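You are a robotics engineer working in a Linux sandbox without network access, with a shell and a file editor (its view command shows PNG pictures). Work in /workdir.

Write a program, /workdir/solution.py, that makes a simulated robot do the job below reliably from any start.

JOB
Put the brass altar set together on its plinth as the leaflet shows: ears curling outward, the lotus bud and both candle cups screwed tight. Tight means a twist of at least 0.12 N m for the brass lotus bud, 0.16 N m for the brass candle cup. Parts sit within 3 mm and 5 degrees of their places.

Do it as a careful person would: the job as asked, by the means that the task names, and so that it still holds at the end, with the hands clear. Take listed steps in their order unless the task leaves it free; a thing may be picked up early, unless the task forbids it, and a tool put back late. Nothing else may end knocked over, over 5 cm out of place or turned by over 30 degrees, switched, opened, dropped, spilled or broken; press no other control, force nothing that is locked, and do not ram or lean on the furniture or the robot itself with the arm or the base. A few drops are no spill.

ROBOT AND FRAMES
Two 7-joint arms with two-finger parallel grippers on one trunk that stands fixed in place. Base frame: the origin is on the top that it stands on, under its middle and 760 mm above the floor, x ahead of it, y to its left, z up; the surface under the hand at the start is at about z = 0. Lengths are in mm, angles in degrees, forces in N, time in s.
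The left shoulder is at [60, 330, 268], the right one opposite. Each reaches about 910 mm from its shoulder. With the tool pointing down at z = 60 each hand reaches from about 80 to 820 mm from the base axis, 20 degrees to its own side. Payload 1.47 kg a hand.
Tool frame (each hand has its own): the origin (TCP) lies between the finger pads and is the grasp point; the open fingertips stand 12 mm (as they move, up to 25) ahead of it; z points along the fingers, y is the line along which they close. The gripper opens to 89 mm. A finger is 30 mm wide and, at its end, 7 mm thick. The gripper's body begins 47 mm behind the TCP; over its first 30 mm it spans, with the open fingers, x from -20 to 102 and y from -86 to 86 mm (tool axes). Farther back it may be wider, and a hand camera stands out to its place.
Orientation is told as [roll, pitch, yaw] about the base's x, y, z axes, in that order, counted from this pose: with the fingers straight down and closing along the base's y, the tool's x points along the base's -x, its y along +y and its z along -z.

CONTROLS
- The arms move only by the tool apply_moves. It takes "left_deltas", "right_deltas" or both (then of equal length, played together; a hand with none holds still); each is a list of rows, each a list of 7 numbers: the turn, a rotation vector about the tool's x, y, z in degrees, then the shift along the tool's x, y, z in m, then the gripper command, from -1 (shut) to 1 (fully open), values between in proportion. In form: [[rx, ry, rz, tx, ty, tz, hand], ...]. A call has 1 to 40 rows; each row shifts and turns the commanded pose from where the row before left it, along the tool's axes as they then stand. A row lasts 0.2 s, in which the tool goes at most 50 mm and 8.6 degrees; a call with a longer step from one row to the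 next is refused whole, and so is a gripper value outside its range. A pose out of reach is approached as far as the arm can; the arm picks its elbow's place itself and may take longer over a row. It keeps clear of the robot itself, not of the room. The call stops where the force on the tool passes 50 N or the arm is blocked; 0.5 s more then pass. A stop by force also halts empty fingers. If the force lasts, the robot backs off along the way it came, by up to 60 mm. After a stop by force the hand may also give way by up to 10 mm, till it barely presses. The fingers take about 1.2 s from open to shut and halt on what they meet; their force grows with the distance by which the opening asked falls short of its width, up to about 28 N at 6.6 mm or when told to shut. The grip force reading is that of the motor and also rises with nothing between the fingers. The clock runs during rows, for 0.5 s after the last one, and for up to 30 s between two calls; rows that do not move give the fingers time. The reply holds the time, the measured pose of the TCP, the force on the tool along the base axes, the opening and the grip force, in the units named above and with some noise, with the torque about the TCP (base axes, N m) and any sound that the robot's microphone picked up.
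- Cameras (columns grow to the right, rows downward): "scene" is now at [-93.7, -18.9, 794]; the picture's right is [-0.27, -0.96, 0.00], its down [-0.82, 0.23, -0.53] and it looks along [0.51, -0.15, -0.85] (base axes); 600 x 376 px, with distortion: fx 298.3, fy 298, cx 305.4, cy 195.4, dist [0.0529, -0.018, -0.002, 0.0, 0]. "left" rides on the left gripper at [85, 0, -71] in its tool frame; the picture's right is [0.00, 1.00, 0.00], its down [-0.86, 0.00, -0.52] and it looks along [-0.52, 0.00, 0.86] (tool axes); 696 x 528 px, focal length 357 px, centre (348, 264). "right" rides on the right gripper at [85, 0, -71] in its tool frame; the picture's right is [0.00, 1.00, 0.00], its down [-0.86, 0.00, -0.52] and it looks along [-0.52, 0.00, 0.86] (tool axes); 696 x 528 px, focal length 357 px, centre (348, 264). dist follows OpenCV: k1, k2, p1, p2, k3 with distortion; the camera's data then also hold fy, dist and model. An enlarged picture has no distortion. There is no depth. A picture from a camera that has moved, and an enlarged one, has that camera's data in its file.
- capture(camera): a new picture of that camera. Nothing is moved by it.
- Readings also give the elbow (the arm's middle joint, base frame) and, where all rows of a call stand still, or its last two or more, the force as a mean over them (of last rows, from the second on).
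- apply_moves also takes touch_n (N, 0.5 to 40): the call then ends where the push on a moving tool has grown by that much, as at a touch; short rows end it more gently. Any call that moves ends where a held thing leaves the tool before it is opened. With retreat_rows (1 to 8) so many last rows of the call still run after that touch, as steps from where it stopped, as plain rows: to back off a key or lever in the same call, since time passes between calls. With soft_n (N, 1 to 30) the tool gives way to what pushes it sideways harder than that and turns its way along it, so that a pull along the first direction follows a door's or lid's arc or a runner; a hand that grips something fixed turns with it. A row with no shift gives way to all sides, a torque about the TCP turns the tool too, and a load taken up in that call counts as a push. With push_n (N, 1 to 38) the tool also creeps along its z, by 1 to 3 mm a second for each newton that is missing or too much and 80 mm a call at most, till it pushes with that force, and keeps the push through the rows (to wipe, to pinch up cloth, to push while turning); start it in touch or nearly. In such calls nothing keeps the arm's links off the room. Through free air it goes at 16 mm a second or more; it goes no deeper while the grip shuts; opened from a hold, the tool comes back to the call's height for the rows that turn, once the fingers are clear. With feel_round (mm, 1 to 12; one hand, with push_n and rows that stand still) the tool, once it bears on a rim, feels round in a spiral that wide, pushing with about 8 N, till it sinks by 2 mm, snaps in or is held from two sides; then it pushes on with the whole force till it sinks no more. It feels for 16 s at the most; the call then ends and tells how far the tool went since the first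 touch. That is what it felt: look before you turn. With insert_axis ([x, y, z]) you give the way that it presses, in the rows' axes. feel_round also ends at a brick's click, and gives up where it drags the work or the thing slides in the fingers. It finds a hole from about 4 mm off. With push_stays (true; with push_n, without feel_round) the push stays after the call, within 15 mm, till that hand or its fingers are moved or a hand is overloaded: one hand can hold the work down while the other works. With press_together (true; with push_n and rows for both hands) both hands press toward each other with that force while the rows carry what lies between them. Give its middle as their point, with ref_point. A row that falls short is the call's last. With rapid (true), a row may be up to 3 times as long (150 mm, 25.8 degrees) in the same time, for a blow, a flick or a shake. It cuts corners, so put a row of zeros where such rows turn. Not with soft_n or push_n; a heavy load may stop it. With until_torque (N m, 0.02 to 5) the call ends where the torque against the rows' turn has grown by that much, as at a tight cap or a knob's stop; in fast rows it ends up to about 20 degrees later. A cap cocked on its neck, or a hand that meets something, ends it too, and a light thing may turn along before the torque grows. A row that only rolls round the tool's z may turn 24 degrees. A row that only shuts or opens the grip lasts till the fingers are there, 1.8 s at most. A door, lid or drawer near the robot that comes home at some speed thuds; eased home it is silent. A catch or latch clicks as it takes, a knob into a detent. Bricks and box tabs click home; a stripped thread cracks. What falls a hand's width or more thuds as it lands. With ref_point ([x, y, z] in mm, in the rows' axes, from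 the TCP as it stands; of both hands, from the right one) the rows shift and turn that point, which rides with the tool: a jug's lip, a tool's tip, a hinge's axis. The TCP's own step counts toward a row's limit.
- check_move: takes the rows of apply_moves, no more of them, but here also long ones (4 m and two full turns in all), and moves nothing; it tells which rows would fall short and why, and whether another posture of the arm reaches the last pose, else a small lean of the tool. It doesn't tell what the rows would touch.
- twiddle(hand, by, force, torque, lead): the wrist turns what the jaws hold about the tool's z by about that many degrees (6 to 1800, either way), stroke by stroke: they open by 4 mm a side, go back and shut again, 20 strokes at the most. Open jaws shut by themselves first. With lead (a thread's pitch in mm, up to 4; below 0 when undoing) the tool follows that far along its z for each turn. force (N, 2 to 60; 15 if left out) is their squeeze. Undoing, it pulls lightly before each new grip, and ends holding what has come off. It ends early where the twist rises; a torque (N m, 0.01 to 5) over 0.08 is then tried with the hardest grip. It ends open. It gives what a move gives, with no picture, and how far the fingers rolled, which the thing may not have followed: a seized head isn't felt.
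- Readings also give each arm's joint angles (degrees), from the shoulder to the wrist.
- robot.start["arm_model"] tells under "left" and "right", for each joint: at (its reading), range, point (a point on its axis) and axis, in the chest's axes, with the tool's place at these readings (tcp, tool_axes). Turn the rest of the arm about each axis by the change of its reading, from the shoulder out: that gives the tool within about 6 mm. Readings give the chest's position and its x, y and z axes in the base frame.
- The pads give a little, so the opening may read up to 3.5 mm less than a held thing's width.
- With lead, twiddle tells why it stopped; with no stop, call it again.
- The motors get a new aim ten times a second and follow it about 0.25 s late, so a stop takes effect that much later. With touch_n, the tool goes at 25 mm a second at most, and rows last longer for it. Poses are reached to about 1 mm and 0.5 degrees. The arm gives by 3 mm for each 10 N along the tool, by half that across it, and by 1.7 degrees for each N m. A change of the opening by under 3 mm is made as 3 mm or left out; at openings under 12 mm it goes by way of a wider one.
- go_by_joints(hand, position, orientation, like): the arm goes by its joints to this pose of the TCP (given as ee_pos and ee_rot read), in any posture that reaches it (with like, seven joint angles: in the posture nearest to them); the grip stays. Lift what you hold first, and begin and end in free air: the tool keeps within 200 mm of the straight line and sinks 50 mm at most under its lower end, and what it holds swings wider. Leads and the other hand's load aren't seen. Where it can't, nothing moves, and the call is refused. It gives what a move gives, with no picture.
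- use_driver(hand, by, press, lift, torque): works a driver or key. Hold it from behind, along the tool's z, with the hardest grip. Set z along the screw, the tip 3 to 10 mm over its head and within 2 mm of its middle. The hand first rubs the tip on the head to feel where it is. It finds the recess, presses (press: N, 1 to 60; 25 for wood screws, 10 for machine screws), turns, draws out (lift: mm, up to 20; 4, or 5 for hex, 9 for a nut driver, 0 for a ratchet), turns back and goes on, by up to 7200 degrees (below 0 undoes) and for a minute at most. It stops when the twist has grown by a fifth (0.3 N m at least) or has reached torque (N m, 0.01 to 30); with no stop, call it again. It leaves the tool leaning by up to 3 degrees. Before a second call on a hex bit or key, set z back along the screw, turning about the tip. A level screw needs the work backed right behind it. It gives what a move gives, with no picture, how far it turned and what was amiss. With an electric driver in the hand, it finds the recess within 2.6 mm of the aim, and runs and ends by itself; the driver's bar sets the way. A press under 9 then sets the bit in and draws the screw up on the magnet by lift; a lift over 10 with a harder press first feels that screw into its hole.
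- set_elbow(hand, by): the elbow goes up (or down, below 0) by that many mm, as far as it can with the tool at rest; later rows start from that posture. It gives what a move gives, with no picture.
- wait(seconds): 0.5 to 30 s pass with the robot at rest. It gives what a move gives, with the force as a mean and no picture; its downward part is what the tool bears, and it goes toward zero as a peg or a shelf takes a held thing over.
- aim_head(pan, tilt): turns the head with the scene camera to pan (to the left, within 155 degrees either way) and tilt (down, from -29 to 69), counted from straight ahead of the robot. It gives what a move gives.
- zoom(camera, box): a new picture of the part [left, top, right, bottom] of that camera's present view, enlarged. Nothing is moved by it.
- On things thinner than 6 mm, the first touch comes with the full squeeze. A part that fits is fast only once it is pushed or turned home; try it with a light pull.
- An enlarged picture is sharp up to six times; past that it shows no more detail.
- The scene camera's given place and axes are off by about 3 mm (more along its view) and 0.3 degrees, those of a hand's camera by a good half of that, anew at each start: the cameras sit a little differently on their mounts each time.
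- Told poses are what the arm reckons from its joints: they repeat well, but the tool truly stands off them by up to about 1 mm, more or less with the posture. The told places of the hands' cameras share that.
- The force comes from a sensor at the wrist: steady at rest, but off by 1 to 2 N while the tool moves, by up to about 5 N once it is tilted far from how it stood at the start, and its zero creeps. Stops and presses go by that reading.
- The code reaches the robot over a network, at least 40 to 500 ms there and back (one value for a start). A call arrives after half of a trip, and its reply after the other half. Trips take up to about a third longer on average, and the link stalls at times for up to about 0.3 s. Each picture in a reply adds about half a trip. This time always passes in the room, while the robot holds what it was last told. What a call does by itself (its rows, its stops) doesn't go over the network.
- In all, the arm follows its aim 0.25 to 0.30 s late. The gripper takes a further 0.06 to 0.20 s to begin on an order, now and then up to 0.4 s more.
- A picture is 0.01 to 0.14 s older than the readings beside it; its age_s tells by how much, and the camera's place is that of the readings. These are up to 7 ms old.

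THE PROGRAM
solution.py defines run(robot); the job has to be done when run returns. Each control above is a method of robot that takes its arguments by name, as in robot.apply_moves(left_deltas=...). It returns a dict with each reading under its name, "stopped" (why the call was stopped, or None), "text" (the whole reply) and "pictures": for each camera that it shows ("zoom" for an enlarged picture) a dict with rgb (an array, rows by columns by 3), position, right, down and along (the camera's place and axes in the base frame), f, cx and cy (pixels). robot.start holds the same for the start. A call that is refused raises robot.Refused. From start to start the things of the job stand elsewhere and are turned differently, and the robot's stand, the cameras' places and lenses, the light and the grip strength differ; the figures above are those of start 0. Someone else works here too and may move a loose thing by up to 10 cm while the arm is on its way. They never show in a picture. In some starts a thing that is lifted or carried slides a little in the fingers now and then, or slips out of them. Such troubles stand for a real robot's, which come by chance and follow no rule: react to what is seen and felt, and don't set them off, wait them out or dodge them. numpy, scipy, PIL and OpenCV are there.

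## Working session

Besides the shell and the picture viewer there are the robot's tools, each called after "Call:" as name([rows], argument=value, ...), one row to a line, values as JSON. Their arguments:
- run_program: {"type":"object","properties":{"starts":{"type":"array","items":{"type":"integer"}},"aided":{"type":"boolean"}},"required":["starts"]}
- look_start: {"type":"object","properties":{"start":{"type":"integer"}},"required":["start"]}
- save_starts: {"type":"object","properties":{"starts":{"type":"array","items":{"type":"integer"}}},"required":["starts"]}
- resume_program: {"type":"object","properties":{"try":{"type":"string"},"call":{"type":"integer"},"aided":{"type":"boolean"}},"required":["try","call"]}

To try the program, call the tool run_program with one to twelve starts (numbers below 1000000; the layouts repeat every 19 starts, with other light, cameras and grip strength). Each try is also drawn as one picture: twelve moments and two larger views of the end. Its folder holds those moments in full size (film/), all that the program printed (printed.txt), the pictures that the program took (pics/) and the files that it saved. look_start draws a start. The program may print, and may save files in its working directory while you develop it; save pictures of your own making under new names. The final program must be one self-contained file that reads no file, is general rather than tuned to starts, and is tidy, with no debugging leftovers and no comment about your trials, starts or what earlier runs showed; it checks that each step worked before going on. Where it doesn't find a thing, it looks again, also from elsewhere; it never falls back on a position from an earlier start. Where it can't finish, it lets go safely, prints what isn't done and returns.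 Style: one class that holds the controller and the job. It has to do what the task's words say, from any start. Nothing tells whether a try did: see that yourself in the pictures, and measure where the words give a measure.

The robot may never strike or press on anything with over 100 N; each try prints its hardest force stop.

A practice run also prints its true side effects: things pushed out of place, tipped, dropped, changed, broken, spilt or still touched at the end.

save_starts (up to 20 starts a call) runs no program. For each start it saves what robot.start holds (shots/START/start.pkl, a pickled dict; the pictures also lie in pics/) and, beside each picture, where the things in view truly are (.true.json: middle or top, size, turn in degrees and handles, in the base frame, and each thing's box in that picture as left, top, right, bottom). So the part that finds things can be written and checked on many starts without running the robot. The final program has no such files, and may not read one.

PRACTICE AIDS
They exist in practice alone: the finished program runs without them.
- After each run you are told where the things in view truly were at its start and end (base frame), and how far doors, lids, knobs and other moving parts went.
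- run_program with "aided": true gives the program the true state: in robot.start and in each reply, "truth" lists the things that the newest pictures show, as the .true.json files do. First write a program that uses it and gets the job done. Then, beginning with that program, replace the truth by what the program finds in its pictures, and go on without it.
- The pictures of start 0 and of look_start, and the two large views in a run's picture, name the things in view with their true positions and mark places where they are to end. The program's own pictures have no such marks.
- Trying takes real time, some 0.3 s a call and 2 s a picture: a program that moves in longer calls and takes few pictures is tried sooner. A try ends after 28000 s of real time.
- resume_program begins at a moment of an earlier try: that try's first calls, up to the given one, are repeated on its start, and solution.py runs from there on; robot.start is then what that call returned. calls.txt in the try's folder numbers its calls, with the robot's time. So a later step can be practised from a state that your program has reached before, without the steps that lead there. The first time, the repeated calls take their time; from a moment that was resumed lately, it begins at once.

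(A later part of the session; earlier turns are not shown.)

Call:
run_program(starts=[139,140,141,142,143,144,145,150,155,157])

```text
start 139: the program ran to its end; ended at 1159 s after 579 calls; force stops 0; side effects: none; picture: runs/050_start139/film.png
truly, at the start (base frame, mm): rosewood plinth middle [347.0, -500.0, 16.0], turned 132.0 degrees; brass censer middle [442.0, -409.0, 47.0], turned 132.0 degrees; brass ear middle [568.0, -667.0, 44.0], turned 160.0 degrees; brass ear middle [507.0, -644.0, 44.0], turned 160.0 degrees; censer lid middle [513.0, -347.0, 23.0], turned 131.0 degrees; brass candlestick middle [344.0, -319.0, 62.0], turned 128.0 degrees; brass drip pan middle [279.0, -228.0, 8.0], turned -3.0 degrees; brass candlestick middle [415.0, -145.0, 62.0], turned 133.0 degrees; brass drip pan middle [131.0, -237.0, 8.0], turned 131.0 degrees; brass lotus bud middle [494.0, -192.0, 13.0], turned -8.0 degrees; brass candle cup middle [417.0, -280.0, 13.0], turned -128.0 degrees; brass candle cup middle [174.0, -133.0, 13.0], turned -114.0 degrees; altar set leaflet middle [162.0, -662.0, 133.0], turned 141.0 degrees
truly, at the end (base frame, mm): rosewood plinth middle [348.0, -500.0, 16.0], turned 131.0 degrees; brass censer middle [348.0, -500.0, 72.0], turned 131.0 degrees; brass ear middle [392.0, -552.0, 113.0], turned -50.0 degrees; brass ear middle [304.0, -449.0, 113.0], turned 131.0 degrees; censer lid middle [348.0, -501.0, 134.0], turned -89.0 degrees; brass candlestick middle [428.0, -590.0, 87.0], turned -159.0 degrees; brass drip pan middle [269.0, -409.0, 137.0], turned 165.0 degrees; brass candlestick middle [269.0, -410.0, 87.0], turned -179.0 degrees; brass drip pan middle [428.0, -590.0, 137.0],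 turned 144.0 degrees; brass lotus bud middle [348.0, -501.0, 165.0], turned 138.0 degrees; brass candle cup middle [428.0, -590.0, 155.0], turned 146.0 degrees; brass candle cup middle [269.0, -410.0, 155.0], turned -3.0 degrees; altar set leaflet middle [162.0, -662.0, 133.0], turned 141.0 degrees
The altar set is put together.
real 1559 sim 1159.0 looks 90

start 140: the program ran to its end; ended at 1346 s after 664 calls; force stops 0; side effects: none; picture: runs/050_start140/film.png
truly, at the start (base frame, mm): rosewood plinth middle [383.0, -79.0, 16.0], turned -47.0 degrees; brass censer middle [281.0, -159.0, 47.0], turned -47.0 degrees; brass ear middle [80.0, 86.0, 44.0], turned -20.0 degrees; brass ear middle [141.0, 63.0, 44.0], turned -20.0 degrees; censer lid middle [248.0, -297.0, 23.0], turned -58.0 degrees; brass candlestick middle [347.0, -345.0, 62.0], turned -46.0 degrees; brass drip pan middle [525.0, -267.0, 8.0], turned -49.0 degrees; brass candlestick middle [233.0, -427.0, 62.0], turned 34.0 degrees; brass drip pan middle [454.0, -412.0, 8.0], turned 52.0 degrees; brass lotus bud middle [386.0, -206.0, 13.0], turned -53.0 degrees; brass candle cup middle [423.0, -294.0, 13.0], turned 149.0 degrees; brass candle cup middle [517.0, -460.0, 13.0], turned -175.0 degrees; altar set leaflet middle [537.0, 85.0, 133.0], turned -44.0 degrees; blue plug middle [579.0, -498.0, 7.0], turned -47.0 degrees; yellow plug middle [606.0, -527.0, 7.0], turned -47.0 degrees; green plug middle [634.0, -556.0, 7.0], turned -47.0 degrees
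truly, at the end (base frame, mm): rosewood plinth middle [384.0, -79.0, 16.0], turned -47.0 degrees; brass censer middle [385.0, -79.0, 72.0], turned -47.0 degrees; brass ear middle [339.0, -29.0, 113.0], turned 133.0 degrees; brass ear middle [431.0, -129.0, 113.0], turned -48.0 degrees; censer lid middle [385.0, -80.0, 134.0], turned 154.0 degrees; brass candlestick middle [302.0, 10.0, 87.0], turned 12.0 degrees; brass drip pan middle [467.0, -166.0, 137.0], turned -167.0 degrees; brass candlestick middle [466.0, -165.0, 87.0], turned 99.0 degrees; brass drip pan middle [301.0, 10.0, 137.0], turned -115.0 degrees; brass lotus bud middle [385.0, -80.0, 165.0], turned -152.0 degrees; brass candle cup middle [302.0, 10.0, 155.0], turned 161.0 degrees; brass candle cup middle [466.0, -165.0, 155.0], turned -50.0 degrees
The altar set is put together.
real 1762 sim 1345.6 looks 100

start 141: the program ran to its end; ended at 1330 s after 664 calls; force stops 1, the hardest at 50 N; side effects: none; picture: runs/050_start141/film.png
truly, at the start (base frame, mm): rosewood plinth middle [385.0, -112.0, 16.0], turned -51.0 degrees; brass censer middle [295.0, -211.0, 47.0], turned -53.0 degrees; brass ear middle [173.0, 84.0, 44.0], turned -72.0 degrees; brass ear middle [193.0, 22.0, 44.0], turned -72.0 degrees; censer lid middle [200.0, -316.0, 23.0], turned 38.0 degrees; brass candlestick middle [423.0, -335.0, 62.0], turned -12.0 degrees; brass drip pan middle [513.0, -301.0, 8.0], turned -51.0 degrees; brass candlestick middle [324.0, -379.0, 62.0], turned 9.0 degrees; brass drip pan middle [520.0, -398.0, 8.0], turned -46.0 degrees; brass candle cup middle [265.0, -301.0, 13.0], turned -147.0 degrees; brass candle cup middle [400.0, -441.0, 13.0], turned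 3.0 degrees; altar set leaflet middle [532.0, 13.0, 133.0], turned -52.0 degrees; slotted block middle [182.0, 57.0, 11.0], turned -72.0 degrees; blue plug middle [545.0, -546.0, 7.0], turned -51.0 degrees; yellow plug middle [570.0, -577.0, 7.0], turned -51.0 degrees; green plug middle [595.0, -608.0, 7.0], turned -51.0 degrees
truly, at the end (base frame, mm): rosewood plinth middle [386.0, -111.0, 16.0], turned -51.0 degrees; brass censer middle [386.0, -111.0, 72.0], turned -52.0 degrees; brass ear middle [345.0, -58.0, 113.0], turned 129.0 degrees; brass ear middle [428.0, -164.0, 113.0], turned -52.0 degrees; censer lid middle [386.0, -111.0, 134.0], turned 151.0 degrees; brass candlestick middle [460.0, -204.0, 87.0], turned 62.0 degrees; brass drip pan middle [460.0, -204.0, 137.0], turned 180.0 degrees; brass candlestick middle [310.0, -17.0, 87.0], turned 71.0 degrees; brass drip pan middle [310.0, -17.0, 137.0], turned -161.0 degrees; brass lotus bud middle [386.0, -111.0, 165.0], turned 20.0 degrees; brass candle cup middle [310.0, -17.0, 155.0], turned -172.0 degrees; brass candle cup middle [460.0, -204.0, 155.0], turned -51.0 degrees
The altar set is put together.
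real 1748 sim 1329.8 looks 96

start 142: the program ran to its end; ended at 1353 s after 628 calls; force stops 0; side effects: none; picture: runs/050_start142/film.png
truly, at the start (base frame, mm): rosewood plinth middle [392.0, -89.0, 16.0], turned -49.0 degrees; brass censer middle [310.0, -189.0, 47.0], turned -47.0 degrees; brass ear middle [223.0, 134.0, 44.0], turned -58.0 degrees; brass ear middle [257.0, 79.0, 44.0], turned -58.0 degrees; censer lid middle [206.0, -329.0, 23.0], turned 72.0 degrees; brass candlestick middle [431.0, -303.0, 62.0], turned -49.0 degrees; brass drip pan middle [526.0, -270.0, 8.0], turned -50.0 degrees; brass candlestick middle [336.0, -372.0, 62.0], turned -172.0 degrees; brass drip pan middle [557.0, -397.0, 8.0], turned 92.0 degrees; brass lotus bud middle [150.0, -18.0, 13.0], turned 80.0 degrees; brass candle cup middle [299.0, -460.0, 13.0], turned 141.0 degrees; brass candle cup middle [463.0, -375.0, 13.0], turned -76.0 degrees; altar set leaflet middle [518.0, 62.0, 133.0], turned -54.0 degrees; blue plug middle [565.0, -514.0, 7.0], turned -50.0 degrees; yellow plug middle [591.0, -544.0, 7.0], turned -50.0 degrees; left party speaker middle [787.0, -438.0, 87.0], turned -50.0 degrees
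truly, at the end (base frame, mm): rosewood plinth middle [393.0, -88.0, 16.0], turned -49.0 degrees; brass censer middle [393.0, -88.0, 72.0], turned -50.0 degrees; brass ear middle [437.0, -140.0, 113.0], turned -50.0 degrees; brass ear middle [350.0, -36.0, 113.0], turned 130.0 degrees; censer lid middle [392.0, -88.0, 134.0], turned -72.0 degrees; brass candlestick middle [471.0, -179.0, 87.0], turned 19.0 degrees; brass drip pan middle [314.0, 3.0, 137.0], turned -154.0 degrees; brass candlestick middle [315.0, 3.0, 87.0], turned -96.0 degrees; brass drip pan middle [471.0, -178.0, 137.0], turned -20.0 degrees; brass lotus bud middle [392.0, -88.0, 165.0], turned 85.0 degrees; brass candle cup middle [471.0, -179.0, 155.0], turned -66.0 degrees; brass candle cup middle [315.0, 3.0, 155.0], turned -21.0 degrees
The altar set is put together.
real 1746 sim 1352.9 looks 92

start 143: the program ran to its end; ended at 1380 s after 573 calls; force stops 0; side effects: none; picture: runs/050_start143/film.png
truly, at the start (base frame, mm): rosewood plinth middle [370.0, -159.0, 16.0], turned -39.0 degrees; brass censer middle [289.0, -262.0, 47.0], turned -44.0 degrees; brass ear middle [142.0, 42.0, 44.0], turned -36.0 degrees; brass ear middle [195.0, 4.0, 44.0], turned -36.0 degrees; censer lid middle [262.0, -551.0, 23.0], turned 92.0 degrees; brass candlestick middle [492.0, -396.0, 62.0], turned 11.0 degrees; brass drip pan middle [536.0, -317.0, 8.0], turned -39.0 degrees; brass candlestick middle [364.0, -376.0, 62.0], turned 10.0 degrees; brass drip pan middle [581.0, -463.0, 8.0], turned -108.0 degrees; brass lotus bud middle [156.0, -129.0, 13.0], turned -65.0 degrees; brass candle cup middle [526.0, -538.0, 13.0], turned -76.0 degrees; altar set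 leaflet middle [462.0, 41.0, 133.0], turned -31.0 degrees; blue plug middle [619.0, -549.0, 7.0], turned -39.0 degrees; slotted block middle [165.0, 25.0, 11.0], turned -36.0 degrees; yellow plug middle [650.0, -574.0, 7.0], turned -39.0 degrees
truly, at the end (base frame, mm): rosewood plinth middle [372.0, -159.0, 16.0], turned -39.0 degrees; brass censer middle [372.0, -159.0, 72.0], turned -40.0 degrees; brass ear middle [320.0, -115.0, 113.0], turned 141.0 degrees; brass ear middle [424.0, -202.0, 113.0], turned -40.0 degrees; censer lid middle [372.0, -159.0, 134.0], turned 82.0 degrees; brass candlestick middle [465.0, -234.0, 87.0], turned 88.0 degrees; brass drip pan middle [465.0, -233.0, 137.0], turned 98.0 degrees; brass candlestick middle [278.0, -84.0, 87.0], turned 69.0 degrees; brass drip pan middle [279.0, -83.0, 137.0], turned 12.0 degrees; brass lotus bud middle [372.0, -159.0, 165.0], turned -85.0 degrees; brass candle cup middle [278.0, -84.0, 155.0], turned 136.0 degrees; brass candle cup middle [465.0, -234.0, 155.0], turned 155.0 degrees
The altar set is put together.
real 1772 sim 1380.0 looks 83

start 144: the program ran to its end; ended at 1233 s after 593 calls; force stops 0; side effects: none; picture: runs/050_start144/film.png
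truly, at the start (base frame, mm): rosewood plinth middle [405.0, -87.0, 16.0], turned -38.0 degrees; brass censer middle [339.0, -207.0, 47.0], turned -41.0 degrees; brass ear middle [125.0, 53.0, 44.0], turned -40.0 degrees; brass ear middle [175.0, 11.0, 44.0], turned -40.0 degrees; censer lid middle [191.0, -140.0, 23.0], turned -74.0 degrees; brass candlestick middle [486.0, -279.0, 62.0], turned 160.0 degrees; brass drip pan middle [573.0, -242.0, 8.0], turned -38.0 degrees; brass candlestick middle [420.0, -340.0, 62.0], turned 82.0 degrees; brass drip pan middle [660.0, -359.0, 8.0], turned -11.0 degrees; brass lotus bud middle [415.0, -431.0, 13.0], turned 132.0 degrees; brass candle cup middle [566.0, -339.0, 13.0], turned -80.0 degrees; altar set leaflet middle [505.0, 97.0, 133.0], turned -33.0 degrees; blue plug middle [660.0, -473.0, 7.0], turned -38.0 degrees; yellow plug middle [692.0, -497.0, 7.0], turned -38.0 degrees; green plug middle [723.0, -522.0, 7.0], turned -38.0 degrees; left party speaker middle [863.0, -354.0, 87.0], turned -38.0 degrees
truly, at the end (base frame, mm): rosewood plinth middle [407.0, -86.0, 16.0], turned -38.0 degrees; brass censer middle [407.0, -86.0, 72.0], turned -39.0 degrees; brass ear middle [460.0, -128.0, 113.0], turned -40.0 degrees; brass ear middle [354.0, -43.0, 113.0], turned 141.0 degrees; censer lid middle [406.0, -85.0, 134.0], turned 6.0 degrees; brass candlestick middle [501.0, -160.0, 87.0], turned -116.0 degrees; brass drip pan middle [501.0, -159.0, 137.0], turned 45.0 degrees; brass candlestick middle [312.0, -11.0, 87.0], turned -170.0 degrees; brass drip pan middle [312.0, -10.0, 137.0], turned 126.0 degrees; brass lotus bud middle [406.0, -85.0, 165.0], turned 142.0 degrees; brass candle cup middle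 [312.0, -11.0, 155.0], turned -28.0 degrees; brass candle cup middle [501.0, -160.0, 155.0], turned 12.0 degrees
The altar set is put together.
real 1655 sim 1232.7 looks 86

start 145: the program ran to its end; ended at 1427 s after 673 calls; force stops 0; side effects: none; picture: runs/050_start145/film.png
truly, at the start (base frame, mm): rosewood plinth middle [360.0, -109.0, 16.0], turned -42.0 degrees; brass censer middle [276.0, -207.0, 47.0], turned -46.0 degrees; brass ear middle [139.0, 58.0, 44.0], turned -27.0 degrees; brass ear middle [197.0, 29.0, 44.0], turned -27.0 degrees; censer lid middle [208.0, -283.0, 23.0], turned -47.0 degrees; brass candlestick middle [357.0, -459.0, 62.0], turned -26.0 degrees; brass drip pan middle [525.0, -297.0, 8.0], turned -34.0 degrees; brass candlestick middle [191.0, -385.0, 62.0], turned 63.0 degrees; brass drip pan middle [498.0, -465.0, 8.0], turned 135.0 degrees; brass lotus bud middle [196.0, -103.0, 13.0], turned 166.0 degrees; brass candle cup middle [416.0, -359.0, 13.0], turned -69.0 degrees; brass candle cup middle [566.0, -380.0, 13.0], turned 32.0 degrees; altar set leaflet middle [506.0, 92.0, 133.0], turned -56.0 degrees; blue plug middle [586.0, -513.0, 7.0], turned -42.0 degrees; yellow plug middle [615.0, -540.0, 7.0], turned -42.0 degrees; slotted block middle [164.0, 46.0, 11.0], turned -27.0 degrees
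truly, at the end (base frame, mm): rosewood plinth middle [361.0, -109.0, 16.0], turned -43.0 degrees; brass censer middle [361.0, -108.0, 72.0], turned -43.0 degrees; brass ear middle [410.0, -155.0, 113.0], turned -43.0 degrees; brass ear middle [312.0, -62.0, 113.0], turned 137.0 degrees; censer lid middle [361.0, -108.0, 134.0], turned 133.0 degrees; brass candlestick middle [272.0, -27.0, 87.0], turned 26.0 degrees; brass drip pan middle [449.0, -188.0, 137.0], turned 71.0 degrees; brass candlestick middle [450.0, -189.0, 87.0], turned 114.0 degrees; brass drip pan middle [272.0, -26.0, 137.0], turned -112.0 degrees; brass lotus bud middle [361.0, -108.0, 165.0], turned 15.0 degrees; brass candle cup middle [450.0, -189.0, 155.0], turned -61.0 degrees; brass candle cup middle [272.0, -27.0, 155.0], turned 148.0 degrees
Trouble: the cup slipped out of the fingers.
The altar set is put together.
real 1800 sim 1426.5 looks 109

start 150: the program ran to its end; ended at 1596 s after 718 calls; force stops 0; side effects: none; picture: runs/050_start150/film.png
truly, at the start (base frame, mm): rosewood plinth middle [351.0, -131.0, 16.0], turned -44.0 degrees; brass censer middle [292.0, -245.0, 47.0], turned -45.0 degrees; brass ear middle [149.0, 63.0, 44.0], turned -45.0 degrees; brass ear middle [195.0, 17.0, 44.0], turned -45.0 degrees; censer lid middle [200.0, -297.0, 23.0], turned -43.0 degrees; brass candlestick middle [257.0, -362.0, 62.0], turned 129.0 degrees; brass drip pan middle [404.0, -348.0, 8.0], turned -45.0 degrees; brass candlestick middle [345.0, -447.0, 62.0], turned 145.0 degrees; brass drip pan middle [517.0, -362.0, 8.0], turned -141.0 degrees; brass lotus bud middle [158.0, -30.0, 13.0], turned 145.0 degrees; brass candle cup middle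 [528.0, -498.0, 13.0], turned -107.0 degrees; altar set leaflet middle [474.0, 60.0, 133.0], turned -37.0 degrees; blue plug middle [590.0, -536.0, 7.0], turned -43.0 degrees; yellow plug middle [619.0, -563.0, 7.0], turned -43.0 degrees; green plug middle [649.0, -590.0, 7.0], turned -43.0 degrees; slotted block middle [169.0, 43.0, 11.0], turned -45.0 degrees
truly, at the end (base frame, mm): rosewood plinth middle [352.0, -131.0, 16.0], turned -44.0 degrees; brass censer middle [353.0, -131.0, 72.0], turned -45.0 degrees; brass ear middle [401.0, -179.0, 113.0], turned -45.0 degrees; brass ear middle [305.0, -83.0, 113.0], turned 135.0 degrees; censer lid middle [353.0, -132.0, 134.0], turned -28.0 degrees; brass candlestick middle [439.0, -214.0, 87.0], turned -178.0 degrees; brass drip pan middle [266.0, -46.0, 137.0], turned 114.0 degrees; brass candlestick middle [266.0, -47.0, 87.0], turned -142.0 degrees; brass drip pan middle [439.0, -214.0, 137.0], turned -11.0 degrees; brass lotus bud middle [353.0, -132.0, 165.0], turned 146.0 degrees; brass candle cup middle [266.0, -47.0, 155.0], turned 164.0 degrees; brass candle cup middle [439.0, -214.0, 155.0], turned 77.0 degrees
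Trouble: the pan slipped out of the fingers.
The altar set is put together.
real 2062 sim 1595.6 looks 106

start 155: the program ran to its end; ended at 1290 s after 659 calls; force stops 0; side effects: none; picture: runs/050_start155/film.png
truly, at the start (base frame, mm): rosewood plinth middle [305.0, -165.0, 16.0], turned -48.0 degrees; brass censer middle [193.0, -211.0, 47.0], turned -50.0 degrees; brass ear middle [117.0, 48.0, 44.0], turned -61.0 degrees; brass ear middle [149.0, -9.0, 44.0], turned -61.0 degrees; censer lid middle [88.0, -95.0, 23.0], turned 115.0 degrees; brass candlestick middle [200.0, -371.0, 62.0], turned 158.0 degrees; brass drip pan middle [430.0, -385.0, 8.0], turned -53.0 degrees; brass candlestick middle [114.0, -428.0, 62.0], turned -178.0 degrees; brass drip pan middle [469.0, -486.0, 8.0], turned 31.0 degrees; brass lotus bud middle [253.0, -431.0, 13.0], turned 36.0 degrees; brass candle cup middle [317.0, -318.0, 13.0], turned -154.0 degrees; brass candle cup middle [417.0, -566.0, 13.0], turned -55.0 degrees; altar set leaflet middle [439.0, -15.0, 133.0], turned -43.0 degrees; blue plug middle [491.0, -588.0, 7.0], turned -48.0 degrees; yellow plug middle [518.0, -618.0, 7.0], turned -48.0 degrees; slotted block middle [131.0, 23.0, 11.0], turned -61.0 degrees
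truly, at the end (base frame, mm): rosewood plinth middle [306.0, -166.0, 16.0], turned -48.0 degrees; brass censer middle [307.0, -165.0, 72.0], turned -48.0 degrees; brass ear middle [262.0, -115.0, 113.0], turned 132.0 degrees; brass ear middle [352.0, -216.0, 113.0], turned -48.0 degrees; censer lid middle [307.0, -166.0, 134.0], turned 111.0 degrees; brass candlestick middle [386.0, -254.0, 87.0], turned -107.0 degrees; brass drip pan middle [226.0, -75.0, 137.0], turned 131.0 degrees; brass candlestick middle [226.0, -76.0, 87.0], turned -117.0 degrees; brass drip pan middle [386.0, -254.0, 137.0], turned -67.0 degrees; brass lotus bud middle [307.0, -166.0, 165.0], turned 16.0 degrees; brass candle cup middle [226.0, -76.0, 155.0], turned 161.0 degrees; brass candle cup middle [386.0, -254.0, 155.0], turned 84.0 degrees
The altar set is put together.
real 1684 sim 1290.4 looks 100

start 157: the program ran to its end; ended at 1111 s after 583 calls; force stops 0; side effects: none; picture: runs/050_start157/film.png
truly, at the start (base frame, mm): rosewood plinth middle [410.0, -63.0, 16.0], turned -96.0 degrees; brass censer middle [295.0, 19.0, 47.0], turned -88.0 degrees; brass ear middle [376.0, 234.0, 44.0], turned -62.0 degrees; brass ear middle [407.0, 177.0, 44.0], turned -62.0 degrees; censer lid middle [160.0, -55.0, 23.0], turned -116.0 degrees; brass candlestick middle [298.0, -140.0, 62.0], turned 57.0 degrees; brass drip pan middle [321.0, -270.0, 8.0], turned -3.0 degrees; brass candlestick middle [47.0, -103.0, 62.0], turned -34.0 degrees; brass drip pan middle [306.0, -462.0, 8.0], turned -13.0 degrees; brass lotus bud middle [135.0, -190.0, 13.0], turned -162.0 degrees; brass candle cup middle [182.0, -299.0, 13.0], turned -171.0 degrees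; brass candle cup middle [252.0, -378.0, 13.0], turned -98.0 degrees; slotted block middle [389.0, 209.0, 11.0], turned -62.0 degrees; altar set leaflet middle [647.0, 15.0, 133.0], turned -111.0 degrees; left party speaker middle [424.0, -592.0, 87.0], turned -96.0 degrees
truly, at the end (base frame, mm): rosewood plinth middle [411.0, -62.0, 16.0], turned -96.0 degrees; brass censer middle [412.0, -62.0, 72.0], turned -96.0 degrees; brass ear middle [420.0, 5.0, 113.0], turned 83.0 degrees; brass ear middle [404.0, -128.0, 113.0], turned -97.0 degrees; censer lid middle [411.0, -62.0, 134.0], turned 168.0 degrees; brass candlestick middle [397.0, -181.0, 87.0], turned 150.0 degrees; brass drip pan middle [398.0, -181.0, 137.0], turned 56.0 degrees; brass candlestick middle [424.0, 58.0, 87.0], turned 35.0 degrees; brass drip pan middle [424.0, 57.0, 137.0], turned 101.0 degrees; brass lotus bud middle [411.0, -62.0, 165.0], turned 52.0 degrees; brass candle cup middle [424.0, 58.0, 155.0], turned -37.0 degrees; brass candle cup middle [397.0, -181.0, 155.0], turned -75.0 degrees; microphone receiver middle [416.0, -752.0, 37.0], turned -96.0 degrees; left party speaker middle [424.0, -592.0, 87.0], turned -96.0 degrees; wiring chart middle [641.0, -803.0, 133.0], turned -96.0 degrees
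The altar set is put together.
real 1486 sim 1110.7 looks 86
```

```bash
cd /workdir && grep -n "passed its limit" runs/050_start141/log.txt | cut -c1-300; python3 dev/sum.py runs/050* | grep -v HELD | cut -c1-200 | head -90; grep -c leant runs/050*/log.txt
```

```text
738:   #502 t=1010.2 apply31 push_n=7 r p 460.0 -205.3 179.3 r -0.4 0.1 -85.7 F -1.0 -0.3 0.5 Tz 0.0 w 26.0 g 28 q 14 -6 3 132 1 54 -78 STOP 10 (right hand): the force on the tool passed its limit at 50 N (the readings are from after the stop)
== runs/050_start139
 [ #None] >survey 0 real=0
 [lid #167]  identify pan -> pan [44] m=0.49 n=277 sw=0.00 tilt=0 mid [ 277.07 -229.7 7.56] was [ 278. -228. 7.5]
 [lid #167] >search pan real=383
 twists [0.09, 0.19, 0.1, 0.28, 0.15, 0.27] 23
== runs/050_start140
 [ #579] >survey 0 real=0
 [first candlestick #85] >look_at_seat first candlestick real=254
 [first ear #162]  fit measure censer [42] m=0.52 n=272 sw=0.00 d= [0.76 0.52 0.01] [-0. 0. 0.11]
 [first ear #162]  fit measure censer [40, 42] m=0.50 n=642 sw=0.00 d= [0.45 0.42 0. ] [-0. -0.02 -0.44]
 [first ear #172]  fit measure censer [45] m=0.53 n=273 sw=0.00 d= [0.28 0.28 0.01] [0. 0. 0.21]
 twists [0.14, 0.23, 0.12, 0.28, 0.17, 0.3] 23
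== runs/050_start141
 [ #664] >survey 0 real=0
 [censer #104]  fit reach_for censer [29] m=0.01 n=267 sw=0.00 d= [ 1.89 -1.63 0.01] [0. 0. 1.03]
 [censer #107]  identify censer -> censer [30] m=0.07 n=268 sw=0.00 tilt=0 mid [ 272.46 -217.68 46.3 ] was [ 293.65 -210.66 46.25]
 [censer #107] >search censer real=261
 [first cup #502]  #502 t=1010.2 apply31 push_n=7 r p 460.0 -205.3 179.3 F -1.0 -0.3 0.5 Tz 0.0 w 26.0 g 28 q 14 -6 3 132 1 54 -78 STOP 10 (right hand): the force on the tool passed its limit at 50 N 
 twists [0.06, 0.06, 0.17, 0.08, 0.27, 0.12, 0.28] 26
== runs/050_start142
 [ #664] >survey 0 real=0
 [censer #105]  identify censer -> censer [29] m=0.03 n=330 sw=0.00 tilt=0 mid [ 307.38 -184.2 46.42] was [ 309.9 -189.01 46.42]
 [censer #105] >search censer real=279
 [bud #251]  fit reach_for bud [58] m=0.54 n=237 sw=0.00 d= [ 1.69 -2.33 -0.57] [0.02 0.01 2.63]
 twists [0.11, 0.21, 0.15, 0.27, 0.12, 0.29] 23
== runs/050_start143
 [ #628] >survey 0 real=0
 twists [0.14, 0.22, 0.13, 0.32, 0.15, 0.26] 23
== runs/050_start144
 [ #573] >survey 0 real=0
 [second cup #590]  fit inspect censer [85, 86] m=0.54 n=397 sw=0.00 d= [1.11 0.33 0.92] [-0.01 0.11 -1.25]
 twists [0.05, 0.09, 0.19, 0.12, 0.26, 0.09, 0.29] 24
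== runs/050_start145
 [ #593] >survey 0 real=0
 [first cup #454]  #454 t=949.3 apply7 r p 560.4 -329.7 69.4 F -0.5 -0.7 0.5 Tz 0.0 w 0.0 g 10 q -8 19 8 121 -4 40 18 STOP 7 (right hand): the held thing left the tool
 [first cup #455]  !! pick the cup slipped out of the fingers
 [first cup #455]  !! mount the cup slipped out of the fingers
 [first cup #458] >survey 1 real=1074
 twists [0.09, 0.22, 0.12, 0.29, 0.16, 0.3] 23
== runs/050_start150
 [ #673] >survey 0 real=0
 [second pan #450]  #450 t=987.3 apply26 r p 403.1 -305.2 196.1 F 0.4 -0.1 0.2 Tz 0.03 w 19.6 g 2 q -3 -23 7 145 3 58 62 heard: thud STOP 6 (right hand): the held thing left the tool
 [second pan #451]  !! examine the pan slipped out of the fingers
 [second pan #451]  !! hover the pan slipped out of the fingers
 [second pan #451]  !! insert the pan slipped out of the fingers
 [second pan #451]  !! mount the pan slipped out of the fingers
 [second pan #453] >survey 1 real=1182
 [second pan #479] >look_at_seat second pan real=1233
 twists [0.06, 0.05, 0.07, 0.16, 0.16, 0.2, 0.11, 0.3, 0.12, 0.25] 27
== runs/050_start155
 [ #718] >survey 0 real=0
 [second ear #220]  fit reach_for ear [51] m=0.53 n=111 sw=0.00 d= [ 1.43 -0.13 -0.01] [-0.04 0.07 -0.58]
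 [lid #257] >look_at_seat lid real=567
 twists [0.11, 0.19, 0.13, 0.26, 0.12, 0.3] 23
== runs/050_start157
 [ #659] >survey 0 real=0
 [second cup #479]  #479 t=905.6 apply10 touch_n=5 r p 178.9 -283.7 55.2 F -2.5 -0.1 1.7 Tz 0.29 w 37.7 g 0 q 20 -19 53 171 -13 62 154 right hand out of reach, approached as far as the arm can: row 6 
 twists [0.06, 0.19, 0.1, 0.22, 0.13, 0.26] 23
runs/050_start139/log.txt:0
runs/050_start140/log.txt:0
runs/050_start141/log.txt:0
runs/050_start142/log.txt:0
runs/050_start143/log.txt:0
runs/050_start144/log.txt:0
runs/050_start145/log.txt:0
runs/050_start150/log.txt:0
runs/050_start155/log.txt:0
runs/050_start157/log.txt:0
```

```bash
cd /workdir && cat build.sh && ls runs | tail -15 && diff -r src tmp/src_050 && echo same
```

```text
#!/bin/sh
cd /workdir; cat src/p1_geometry.py src/p2_vision.py src/p3_motion.py src/p4_job.py > solution.py
for t in "$@"; do cat dev/$t.py >> solution.py; done
python3 -c "import solution" && wc -l solution.py
045_start133
046_start133
047_start133
048_start127
049_start127
050_start139
050_start140
050_start141
050_start142
050_start143
050_start144
050_start145
050_start150
050_start155
050_start157
same
```

```bash
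cd /workdir && sed -n 715,760p runs/050_start141/log.txt | cut -c1-220; python3 dev/ed.py screw 2>/dev/null | head -120; grep -n "def " src/p4_job.py
```

```text
   #485 t=970.0 apply1 r p 460.5 -205.5 179.5 r 0.3 0.3 62.5 F 0.2 0.0 0.3 Tz 0.01 w 37.5 g 0 q 5 -6 12 132 1 54 134
      twist 0.02
>stroke cup real=1159
   #486 t=973.3 apply13 r p 460.4 -205.6 178.9 r -0.6 0.3 -24.0 F 0.0 0.1 -0.1 Tz 0.0 w 37.5 g 0 q 18 -6 -1 132 0 55 -138
   #487 t=974.4 apply2 touch_n=4 r p 459.6 -205.7 181.5 r -0.1 0.2 -21.2 F -0.1 0.2 0.1 Tz 0.0 w 37.5 g 0 q 18 -6 -1 132 0 55 -142
   #488 t=975.5 apply2 touch_n=4 r p 460.0 -204.7 180.6 r -0.1 0.3 -21.2 F -0.1 0.2 0.1 Tz 0.0 w 37.5 g 0 q 18 -6 -1 132 0 54 -141
   #489 t=976.9 apply1 r p 460.0 -204.8 180.7 r -0.1 0.2 -21.2 F -0.2 0.1 0.2 Tz 0.0 w 26.0 g 28 q 18 -6 -1 132 0 54 -141
   #490 t=983.8 apply31 push_n=7 r p 460.7 -204.8 179.7 r 0.1 0.2 62.7 F -3.5 -0.5 8.5 Tz 0.02 w 26.0 g 28 q 4 -6 13 132 2 54 133
   #491 t=985.2 apply4 push_n=1 r p 460.3 -204.9 179.6 r 0.0 0.1 62.7 F 0.1 0.2 0.6 Tz 0.0 w 26.0 g 28 q 4 -6 13 132 2 54 133
   #492 t=986.3 apply1 r p 460.2 -204.8 179.6 r 0.0 0.1 62.7 F -0.1 0.5 0.3 Tz 0.0 w 38.4 g 0 q 4 -6 13 132 2 54 133
      twist 0.02
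>stroke cup real=1187
   #493 t=989.6 apply13 r p 460.1 -205.1 179.7 r 0.0 0.1 -23.9 F -0.4 0.1 0.2 Tz 0.0 w 38.4 g 0 q 18 -6 0 132 0 54 -139
   #494 t=990.6 apply2 touch_n=4 r p 459.9 -205.2 180.8 r -0.4 0.1 -21.3 F 0.0 -0.2 0.0 Tz 0.0 w 38.4 g 0 q 18 -6 0 132 0 55 -141
   #495 t=992.3 apply1 r p 460.0 -204.9 180.9 r -0.4 0.0 -21.2 F 0.3 0.7 0.1 Tz 0.0 w 26.0 g 28 q 18 -6 0 132 0 55 -141
   #496 t=999.2 apply31 push_n=7 r p 460.4 -205.0 179.7 r 0.0 0.1 62.7 F -1.3 1.0 6.6 Tz 0.03 w 26.0 g 28 q 4 -6 13 132 2 54 133
   #497 t=1000.6 apply4 push_n=1 r p 460.0 -205.4 179.7 r -0.1 0.3 62.7 F -0.1 0.5 0.7 Tz 0.01 w 26.0 g 28 q 4 -6 13 132 1 54 134
   #498 t=1001.9 apply1 r p 460.0 -205.4 179.5 r 0.4 0.4 62.7 F -0.3 0.0 0.1 Tz 0.0 w 38.4 g 0 q 4 -6 13 132 2 55 133
      twist 0.03
>stroke cup real=1219
   #499 t=1005.2 apply13 r p 460.0 -204.8 179.5 r -0.5 0.2 -24.1 F 0.1 -0.1 0.0 Tz 0.01 w 38.4 g 0 q 17 -6 0 132 0 55 -138
   #500 t=1006.2 apply2 touch_n=4 r p 459.8 -205.9 180.7 r -0.5 0.2 -21.2 F 0.0 -0.1 0.3 Tz 0.0 w 38.4 g 0 q 18 -6 0 132 0 55 -141
   #501 t=1007.7 apply1 r p 460.0 -205.8 180.8 r -0.5 0.2 -21.2 F 0.4 0.7 0.6 Tz 0.01 w 25.5 g 27 q 18 -6 0 132 0 55 -141
   #502 t=1010.2 apply31 push_n=7 r p 460.0 -205.3 179.3 r -0.4 0.1 -85.7 F -1.0 -0.3 0.5 Tz 0.0 w 26.0 g 28 q 14 -6 3 132 1 54 -78 STOP 10 (right hand): the force on the tool passed its limit at 50 N (the readings are f
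   #503 t=1011.7 apply4 push_n=1 r p 460.5 -205.1 179.3 r -0.2 0.1 -85.7 F -0.6 -0.2 0.5 Tz 0.01 w 26.0 g 27 q 14 -6 3 132 1 54 -78
   #504 t=1013.0 apply1 r p 460.8 -205.1 180.0 r -0.2 0.1 -85.7 F -0.1 0.1 -0.1 Tz 0.01 w 38.0 g 0 q 14 -6 3 132 1 54 -78
      twist -0.01
>stroke cup real=1237
   #505 t=1014.4 apply4 r p 460.9 -205.4 180.0 r -0.1 0.1 -23.0 F -0.2 0.1 0.4 Tz 0.0 w 38.0 g 0 q 17 -6 0 132 0 54 -140
   #506 t=1015.5 apply2 touch_n=4 r p 460.1 -204.9 180.7 r -0.2 0.7 -21.6 F -0.2 0.0 0.1 Tz 0.01 w 38.0 g 0 q 17 -6 0 132 0 55 -141
   #507 t=1017.0 apply1 r p 460.0 -205.1 180.7 r -0.1 0.6 -21.6 F -0.4 -0.6 0.1 Tz 0.01 w 26.5 g 28 q 17 -6 0 132 0 55 -141
   #508 t=1023.8 apply31 push_n=7 r p 460.7 -204.4 180.5 r 0.2 0.0 62.5 F -0.6 0.0 5.4 Tz 0.05 w 26.5 g 28 q 4 -6 13 132 2 54 133
   #509 t=1025.3 apply4 push_n=1 r p 460.5 -204.6 180.5 r 0.3 0.0 62.5 F 0.6 0.1 0.5 Tz 0.03 w 26.5 g 28 q 4 -6 13 132 2 54 133
   #510 t=1026.6 apply1 r p 460.4 -204.8 179.8 r 0.2 0.5 62.5 F -0.1 0.1 0.4 Tz 0.01 w 38.4 g 0 q 4 -6 13 132 1 55 134
      twist 0.04
>stroke cup real=1265
   #511 t=1029.8 apply13 r p 460.6 -204.8 179.9 r -0.3 0.4 -23.4 F 0.0 0.0 0.1 Tz 0.01 w 38.4 g 0 q 17 -6 0 132 0 55 -139
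   #512 t=1030.9 apply2 touch_n=4 r p 459.1 -205.7 180.9 r -0.3 0.4 -21.5 F 0.0 0.1 0.1 Tz 0.01 w 38.4 g 0 q 17 -6 0 132 0 55 -141
   #513 t=1032.0 apply2 touch_n=4 r p 460.3 -204.9 180.8 r -0.3 0.4 -21.5 F -0.1 0.0 0.1 Tz 0.01 w 38.4 g 0 q 17 -6 0 132 0 55 -141
   #514 t=1033.4 apply1 r p 460.4 -204.7 180.9 r -0.4 0.4 -21.5 F 0.3 0.9 0.6 Tz 0.02 w 26.0 g 28 q 17 -6 0 132 0 55 -141
   #515 t=1040.3 apply31 push_n=7 r p 460.8 -204.6 180.0 r 0.0 0.0 62.6 F 0.6 0.5 5.4 Tz 0.1 w 26.0 g 28 q 3 -6 14 132 2 54 133
   #516 t=1041.8 apply4 push_n=1 r p 459.6 -205.4 180.1 r 0.0 0.0 62.6 F 1.2 0.5 0.5 Tz 0.03 w 26.0 g 28 q 3 -6 14 132 2 54 133
   #517 t=1043.0 apply1 r p 459.6 -205.3 180.0 r 0.0 0.1 62.6 F 0.0 -0.2 0.2 Tz 0.02 w 38.0 g 0 q 3 -6 14 132 2 54 133
      twist 0.08
>stroke cup real=1294
   #518 t=1046.3 apply13 r p 459.9 -205.1 179.9 r -0.4 0.1 -24.3 F -0.2 -0.3 0.4 Tz 0.02 w 38.0 g 0 q 17 -6 0 132 0 54 -138
    def screw(self, name):
        """Runs a part down its thread till it resists, then tightens it with a growing push."""
        thing, twist_felt = self.built[name], 0
        for _ in range(18):
            final = twist_felt > 0.045
            twist_felt = self.stroke(thing, final)
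            if final and twist_felt >= THREADS[thing.kind].twist + 0.04:
                self.tight.add(name)
                return
        raise RuntimeError(f'the {name} does not get tight')

5:def hold_of(band, width, tips, across=0, leans=(0, 66), cants=(0,)):
49:def symmetries(kind):
55:def nearest_symmetric(thing, pose):
60:def top_grips(kind):
68:def leaning_grips(thing, level, hold, left):
94:def righting_grips(thing, level, tilts=None):
103:def shifting_grips(thing, level):
117:    def __init__(self, robot):
134:    def call(self, control, **arguments):
139:    def reading(self, name):
142:    def tool(self):
147:    def rows(self, poses, pace, sweep):
157:    def deltas(self, rows):
161:    def follow(self, poses, pace=45, sweep=8, **guard):
174:    def note_slip(self):
183:    def creep(self, goal, force=4):
187:    def settle(self, goal):
198:    def open_to(self, opening):
202:    def jump(self, goal):
211:    def around_shoulder(self, azimuth, radius, z):
214:    def hub(self, pose):
221:    def outer_points(self):
232:    def standing(self):
235:    def beside(self, thing):
238:    def loose(self):
241:    def maps(self, without=None):
244:    def headroom(self, poses):
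255:    def cruise(self, goal):
277:    def travel(self, goal):
286:    def approach(self, goal):
294:    def park(self):
304:    def by_rank(self):
308:    def use(self, hand):
318:    def look(self, at=None, half=0):
340:    def sweep(self, hand, stations):
355:    def calibrate(self, views):
370:    def level_at(self, at):
379:    def add(self, kind, pose, host=None):
386:    def move_thing(self, thing, pose):
393:    def survey(self, attempt):
416:    def wanted(self):
419:    def missing(self):
428:    def find_built(self, views):
452:    def find_loose(self, views):
469:    def find_askew(self, views, kind):
475:    def measure(self, thing, views, enough=0.55, keep=True):
491:    def fit_held(self, trust=0.25):
509:    def lookout(self, at, facing, ahead=0, gap=55, lean=0):
525:    def search(self, thing):
540:    def examine(self, thing, at=None, facing=None):
562:    def effort(self, hand, poses, points, maps):
575:    def plan(self, thing, options, goals):
594:    def plan_seating(self, thing, seat, options):
599:    def free_places(self, thing, maps):
616:    def plan_standing(self, thing, options):
621:    def plan_shifting(self, thing, wished=(), least=0):
632:    def next_grips(self, thing, seat):
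647:    def plan_next(self, thing, seat):
660:    def blockers(self, thing):
662:        def gap(other):
670:    def reach_for(self, thing, plan, view):
689:    def grip(self, thing, width):
694:    def pick(self, thing, plan):
702:    def set_down(self, goal):
713:    def hover(self, seat, plan, doubtful):
736:    def withdraw(self, by):
747:    def insert(self, name, plan):
753:        def height():
756:        def press(force):
779:    def stroke(self, thing, final):
799:    def screw(self, name):
812:    def failures_at(self, thing):
815:    def choose(self, kind):
824:    def take(self, thing, plan, view):
837:    def plan_drag(self, thing):
855:    def drag(self, thing):
873:    def make_room(self, thing):
885:    def mount(self, name):
910:    def side_views(self, at, half):
920:    def look_at_seat(self, name):
939:    def return_to(self, name):
951:    def step(self, name):
962:    def inspect(self):
976:    def put_aside(self):
988:    def let_go(self):
1002:    def unfinished(self):
1006:    def run(self):
1027:def run(robot):
```

```bash
cd /workdir && sed -n 745,812p src/p4_job.py; sed -n 640,716p runs/050_start141/log.txt | cut -c1-170 | grep -E "apply31|twist|feel|push_n=1[0-9]|insert" | head -30; sed -n 760,790p runs/050_start141/log.txt | cut -c1-170
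```

```text
                raise RuntimeError(f'the {kind} was wedged in its seat')

    def insert(self, name, plan):
        """Puts the held part into its seat, feeling for it if need be, and checks by touch or eye that it is down."""
        seat, thing = SEATS[name], self.held.thing
        host, rest = self.built[seat.host], THREADS[thing.kind].length if thing.kind in THREADS else 0
        entered, down = rest + 0.6 * (seat.depth - rest), rest + max(2, (seat.depth - rest) / 3)

        def height():
            return (self.tool() @ self.held.local - host.pose @ seat.pose)[2, 3]

        def press(force):
            return self.follow([raised(self.tool(), min(rest - height(), 0) - 6)], pace=1.5, touch_n=force)

        for attempt in range(5):
            place = self.hover(seat, plan, attempt > 0)
            touched = self.settle(raised(host.pose @ place @ inv(self.held.local), seat.depth + 3)) or press(3.5)
            if attempt and entered < height() < seat.depth + 3:
                self.call('apply_moves', **self.deltas([[0] * 6] * 3), push_n=5, feel_round=1 + attempt,
                          insert_axis=(-self.tool()[2, :3]).tolist())
            if rest + 0.8 < height() < entered:
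                touched = press(7)
            if touched and height() < entered:
                break
            self.withdraw(max(seat.depth - height(), 2))
        else:
            raise RuntimeError(f'the {thing.kind} does not go into its seat')
        if height() < down:
            self.built[name] = thing
        thing.host, thing.pose, self.held = host, host.pose @ place, None
        self.open_to(plan.width + FINGER_ROOM)
        if name not in self.built:  # a part that was cocked in the fingers straightens itself once it is free
            self.look_at_seat(name)

    def stroke(self, thing, final):
        """Turns a part on its stud, pressing it down so that its base cannot spin; gives the twist it took."""
        width = HOLDS[thing.kind].width
        back = -140 - self.reading('joint angles')[6] * self.hand.arm.roll_sign
        self.follow([self.tool() @ turn(0, 0, back * share) for share in (1 / 3, 2 / 3, 1)], sweep=23)
        grips = [thing.pose @ option.grip for option in top_grips(thing.kind)]
        if self.settle(max(grips, key=lambda grip: grip[:3, 0] @ self.tool()[:3, 0])):
            raise RuntimeError(f'the {thing.kind} is not where it was')
        self.grip(thing, width)
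        height, zero, twists = self.tool()[2, 3], self.reading('wrist_torque')[2], []
        for push in range(9, 20) if final else [7]:
            rows = [[0, 0, 2, 0, 0, 0]] * 5 if final else [[0] * 6] + [[0, 0, 9.2, 0, 0, 0]] * 30
            stopped = self.call('apply_moves', **self.deltas(rows), push_n=push)['stopped']
            twists.append(self.reading('wrist_torque')[2] - zero)
            if stopped or self.tool()[2, 3] < height - 4:  # the fingers may slide down the part
                break
        self.call('apply_moves', **self.deltas([[0] * 6] * 4), push_n=1)
        self.open_to(width + FINGER_ROOM)
        return np.mean(sorted(twists)[-3:])

    def screw(self, name):
        """Runs a part down its thread till it resists, then tightens it with a growing push."""
        thing, twist_felt = self.built[name], 0
        for _ in range(18):
            final = twist_felt > 0.045
            twist_felt = self.stroke(thing, final)
            if final and twist_felt >= THREADS[thing.kind].twist + 0.04:
                self.tight.add(name)
                return
        raise RuntimeError(f'the {name} does not get tight')

    # ------------------------------------------------------------ the job

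    def failures_at(self, thing):
>insert first cup real=1050
   #470 t=935.8 apply31 push_n=7 r p 460.9 -203.7 179.7 r 0.2 0.3 63.0 F -2.3 0.5 7.3 Tz 0.04 w 26.0 g 28 q 8 -6 10 132 1 54 134
      twist 0.03
   #477 t=952.1 apply31 push_n=7 r p 460.0 -205.5 179.2 r 0.0 0.1 62.5 F -1.0 -0.9 5.6 Tz 0.04 w 26.0 g 28 q 5 -6 12 132 2 54 134
      twist 0.03
   #483 t=967.3 apply31 push_n=7 r p 460.9 -205.0 179.7 r 0.3 0.3 62.6 F -1.5 1.5 5.7 Tz 0.04 w 25.3 g 28 q 5 -6 12 132 2 55 134
      twist 0.02
   #518 t=1046.3 apply13 r p 459.9 -205.1 179.9 r -0.4 0.1 -24.3 F -0.2 -0.3 0.4 Tz 0.02 w 38.0 g 0 q 17 -6 0 132 0 54 -138
   #519 t=1047.4 apply2 touch_n=4 r p 459.8 -205.0 180.9 r -0.4 0.1 -21.6 F -0.2 -0.3 0.3 Tz 0.02 w 38.0 g 0 q 17 -6 0 132 0 55 -141
   #520 t=1048.9 apply1 r p 459.7 -205.1 180.8 r -0.3 0.1 -21.1 F -0.2 -0.9 0.2 Tz 0.03 w 26.0 g 28 q 17 -6 0 132 0 55 -141
   #521 t=1050.5 apply5 push_n=9 r p 460.9 -204.4 180.9 r -0.2 0.1 -31.0 F -2.5 0.7 8.6 Tz 0.14 w 26.0 g 27 q 17 -6 1 132 0 54 -132
   #522 t=1052.2 apply5 push_n=10 r p 460.6 -204.2 180.9 r 0.0 0.1 -40.7 F -4.0 0.5 11.0 Tz 0.2 w 26.0 g 28 q 16 -6 1 132 0 54 -122
   #523 t=1053.9 apply5 push_n=11 r p 461.0 -204.6 180.9 r 0.1 0.1 -50.8 F -3.1 0.4 10.3 Tz 0.23 w 26.0 g 28 q 16 -6 2 132 0 54 -112
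   #524 t=1055.5 apply5 push_n=12 r p 460.7 -204.1 180.9 r 0.0 0.0 -60.8 F -3.8 -0.3 12.4 Tz 0.25 w 26.0 g 28 q 15 -6 2 132 0 54 -102
   #525 t=1057.2 apply5 push_n=13 r p 461.4 -204.3 180.9 r -0.1 0.1 -70.6 F -3.7 -1.7 14.3 Tz 0.25 w 26.0 g 28 q 15 -6 3 132 0 54 -92
   #526 t=1058.9 apply5 push_n=14 r p 460.8 -204.1 180.8 r 0.0 0.1 -80.8 F -4.6 -0.7 14.2 Tz 0.27 w 26.0 g 28 q 14 -6 3 132 0 54 -82
   #527 t=1060.5 apply5 push_n=15 r p 461.5 -204.1 181.0 r -0.1 0.0 -90.5 F -3.7 -0.3 13.7 Tz 0.22 w 26.0 g 28 q 14 -6 4 132 1 54 -72
   #528 t=1062.3 apply5 push_n=16 r p 461.3 -203.8 181.0 r -0.1 0.1 -100.8 F -4.3 -0.8 15.6 Tz 0.32 w 26.0 g 28 q 13 -6 4 132 1 54 -62
   #529 t=1064.0 apply5 push_n=17 r p 461.7 -203.8 181.0 r -0.1 0.2 -110.9 F -5.6 -1.6 17.9 Tz 0.29 w 26.0 g 28 q 13 -6 5 132 1 54 -52
   #530 t=1065.6 apply5 push_n=18 r p 461.7 -203.4 180.8 r 0.0 0.0 -120.6 F -5.1 -0.9 17.6 Tz 0.27 w 26.0 g 28 q 12 -6 5 132 1 54 -42
   #531 t=1067.3 apply5 push_n=19 r p 461.9 -203.6 180.7 r 0.0 0.2 -130.8 F -5.3 -0.7 18.6 Tz 0.29 w 26.0 g 28 q 12 -6 6 132 1 54 -32
   #532 t=1068.8 apply4 push_n=1 r p 460.2 -205.0 180.6 r -0.1 0.0 -131.3 F 0.3 1.4 0.3 Tz 0.04 w 26.0 g 28 q 12 -6 6 132 1 54 -32
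   #533 t=1070.0 apply1 r p 459.7 -205.6 180.3 r -0.1 0.0 -131.3 F 0.2 -0.2 0.6 Tz 0.01 w 38.0 g 0 q 12 -6 6 132 1 54 -32
      twist 0.27
>mount second cup real=1362
>examine cup real=1362
   #534 t=1071.7 apply3 r p 460.1 -205.1 252.8 r -0.2 -0.2 -131.3 F -0.2 -0.3 0.2 Tz 0.01 w 38.0 g 0 q 12 -10 5 124 1 67 -32
   #535 t=1074.0 apply8 r p 459.0 -205.7 330.0 r -0.1 0.0 -131.2 F 0.0 -0.4 0.4 Tz 0.01 w 38.0 g 0 q 12 -12 5 113 1 79 -32
   #536 t=1075.6 go_by0 r p 337.5 -296.6 329.9 r -0.1 0.1 180.0 F 0.1 -0.6 0.4 Tz 0.02 w 38.0 g 0 q 7 -39 0 134 0 85 7
   #537 t=1078.8 apply12 r p 305.7 -300.1 82.0 r 0.2 -30.0 180.0 F -0.4 -0.6 0.3 Tz -0.02 w 38.0 g 0 q 6 -3 -2 146 2 66 3
    look 84 #538
      identify cup -> cup [84] m=0.91 n=192 sw=0.00 tilt=82 mid [ 262.31 -302.47   13.  ] was [ 266.   -300.     13.36]
>plan cup real=1370
      plan (np.float64(19.6), 'right', 'lean', 48, 34, 'goal', array([ 345.49, -279.74,    0.  ]), [[-2.0, -15.0, 61.0, 175.0, -49.0, 43.0, 156.0], [3.0, 9.0, -11.0, 144.
   #539 t=1080.4 apply1 r p 305.6 -300.2 82.0 r 0.2 -30.0 180.0 F -0.2 -0.6 0.4 Tz -0.04 w 38.0 g 0 q 6 -3 -2 146 2 66 3
   #540 t=1081.6 apply2 r p 305.3 -300.4 85.3 r 0.2 -30.0 180.0 F -0.3 -0.3 0.3 Tz 0.0 w 38.0 g 0 q 6 -3 -2 146 2 67 3
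   #541 t=1086.7 apply20 r p 253.5 -289.3 79.4 r 0.0 47.9 125.0 F -0.1 -0.4 0.5 Tz 0.05 w 38.0 g 0 q 32 -30 31 178 -36 55 140
   #542 t=1089.4 apply10 touch_n=5 r p 254.0 -289.3 37.0 r 0.1 47.9 125.0 F -0.4 0.1 0.8 Tz 0.05 w 38.0 g 0 q 20 -12 37 175 -53 49 158
```

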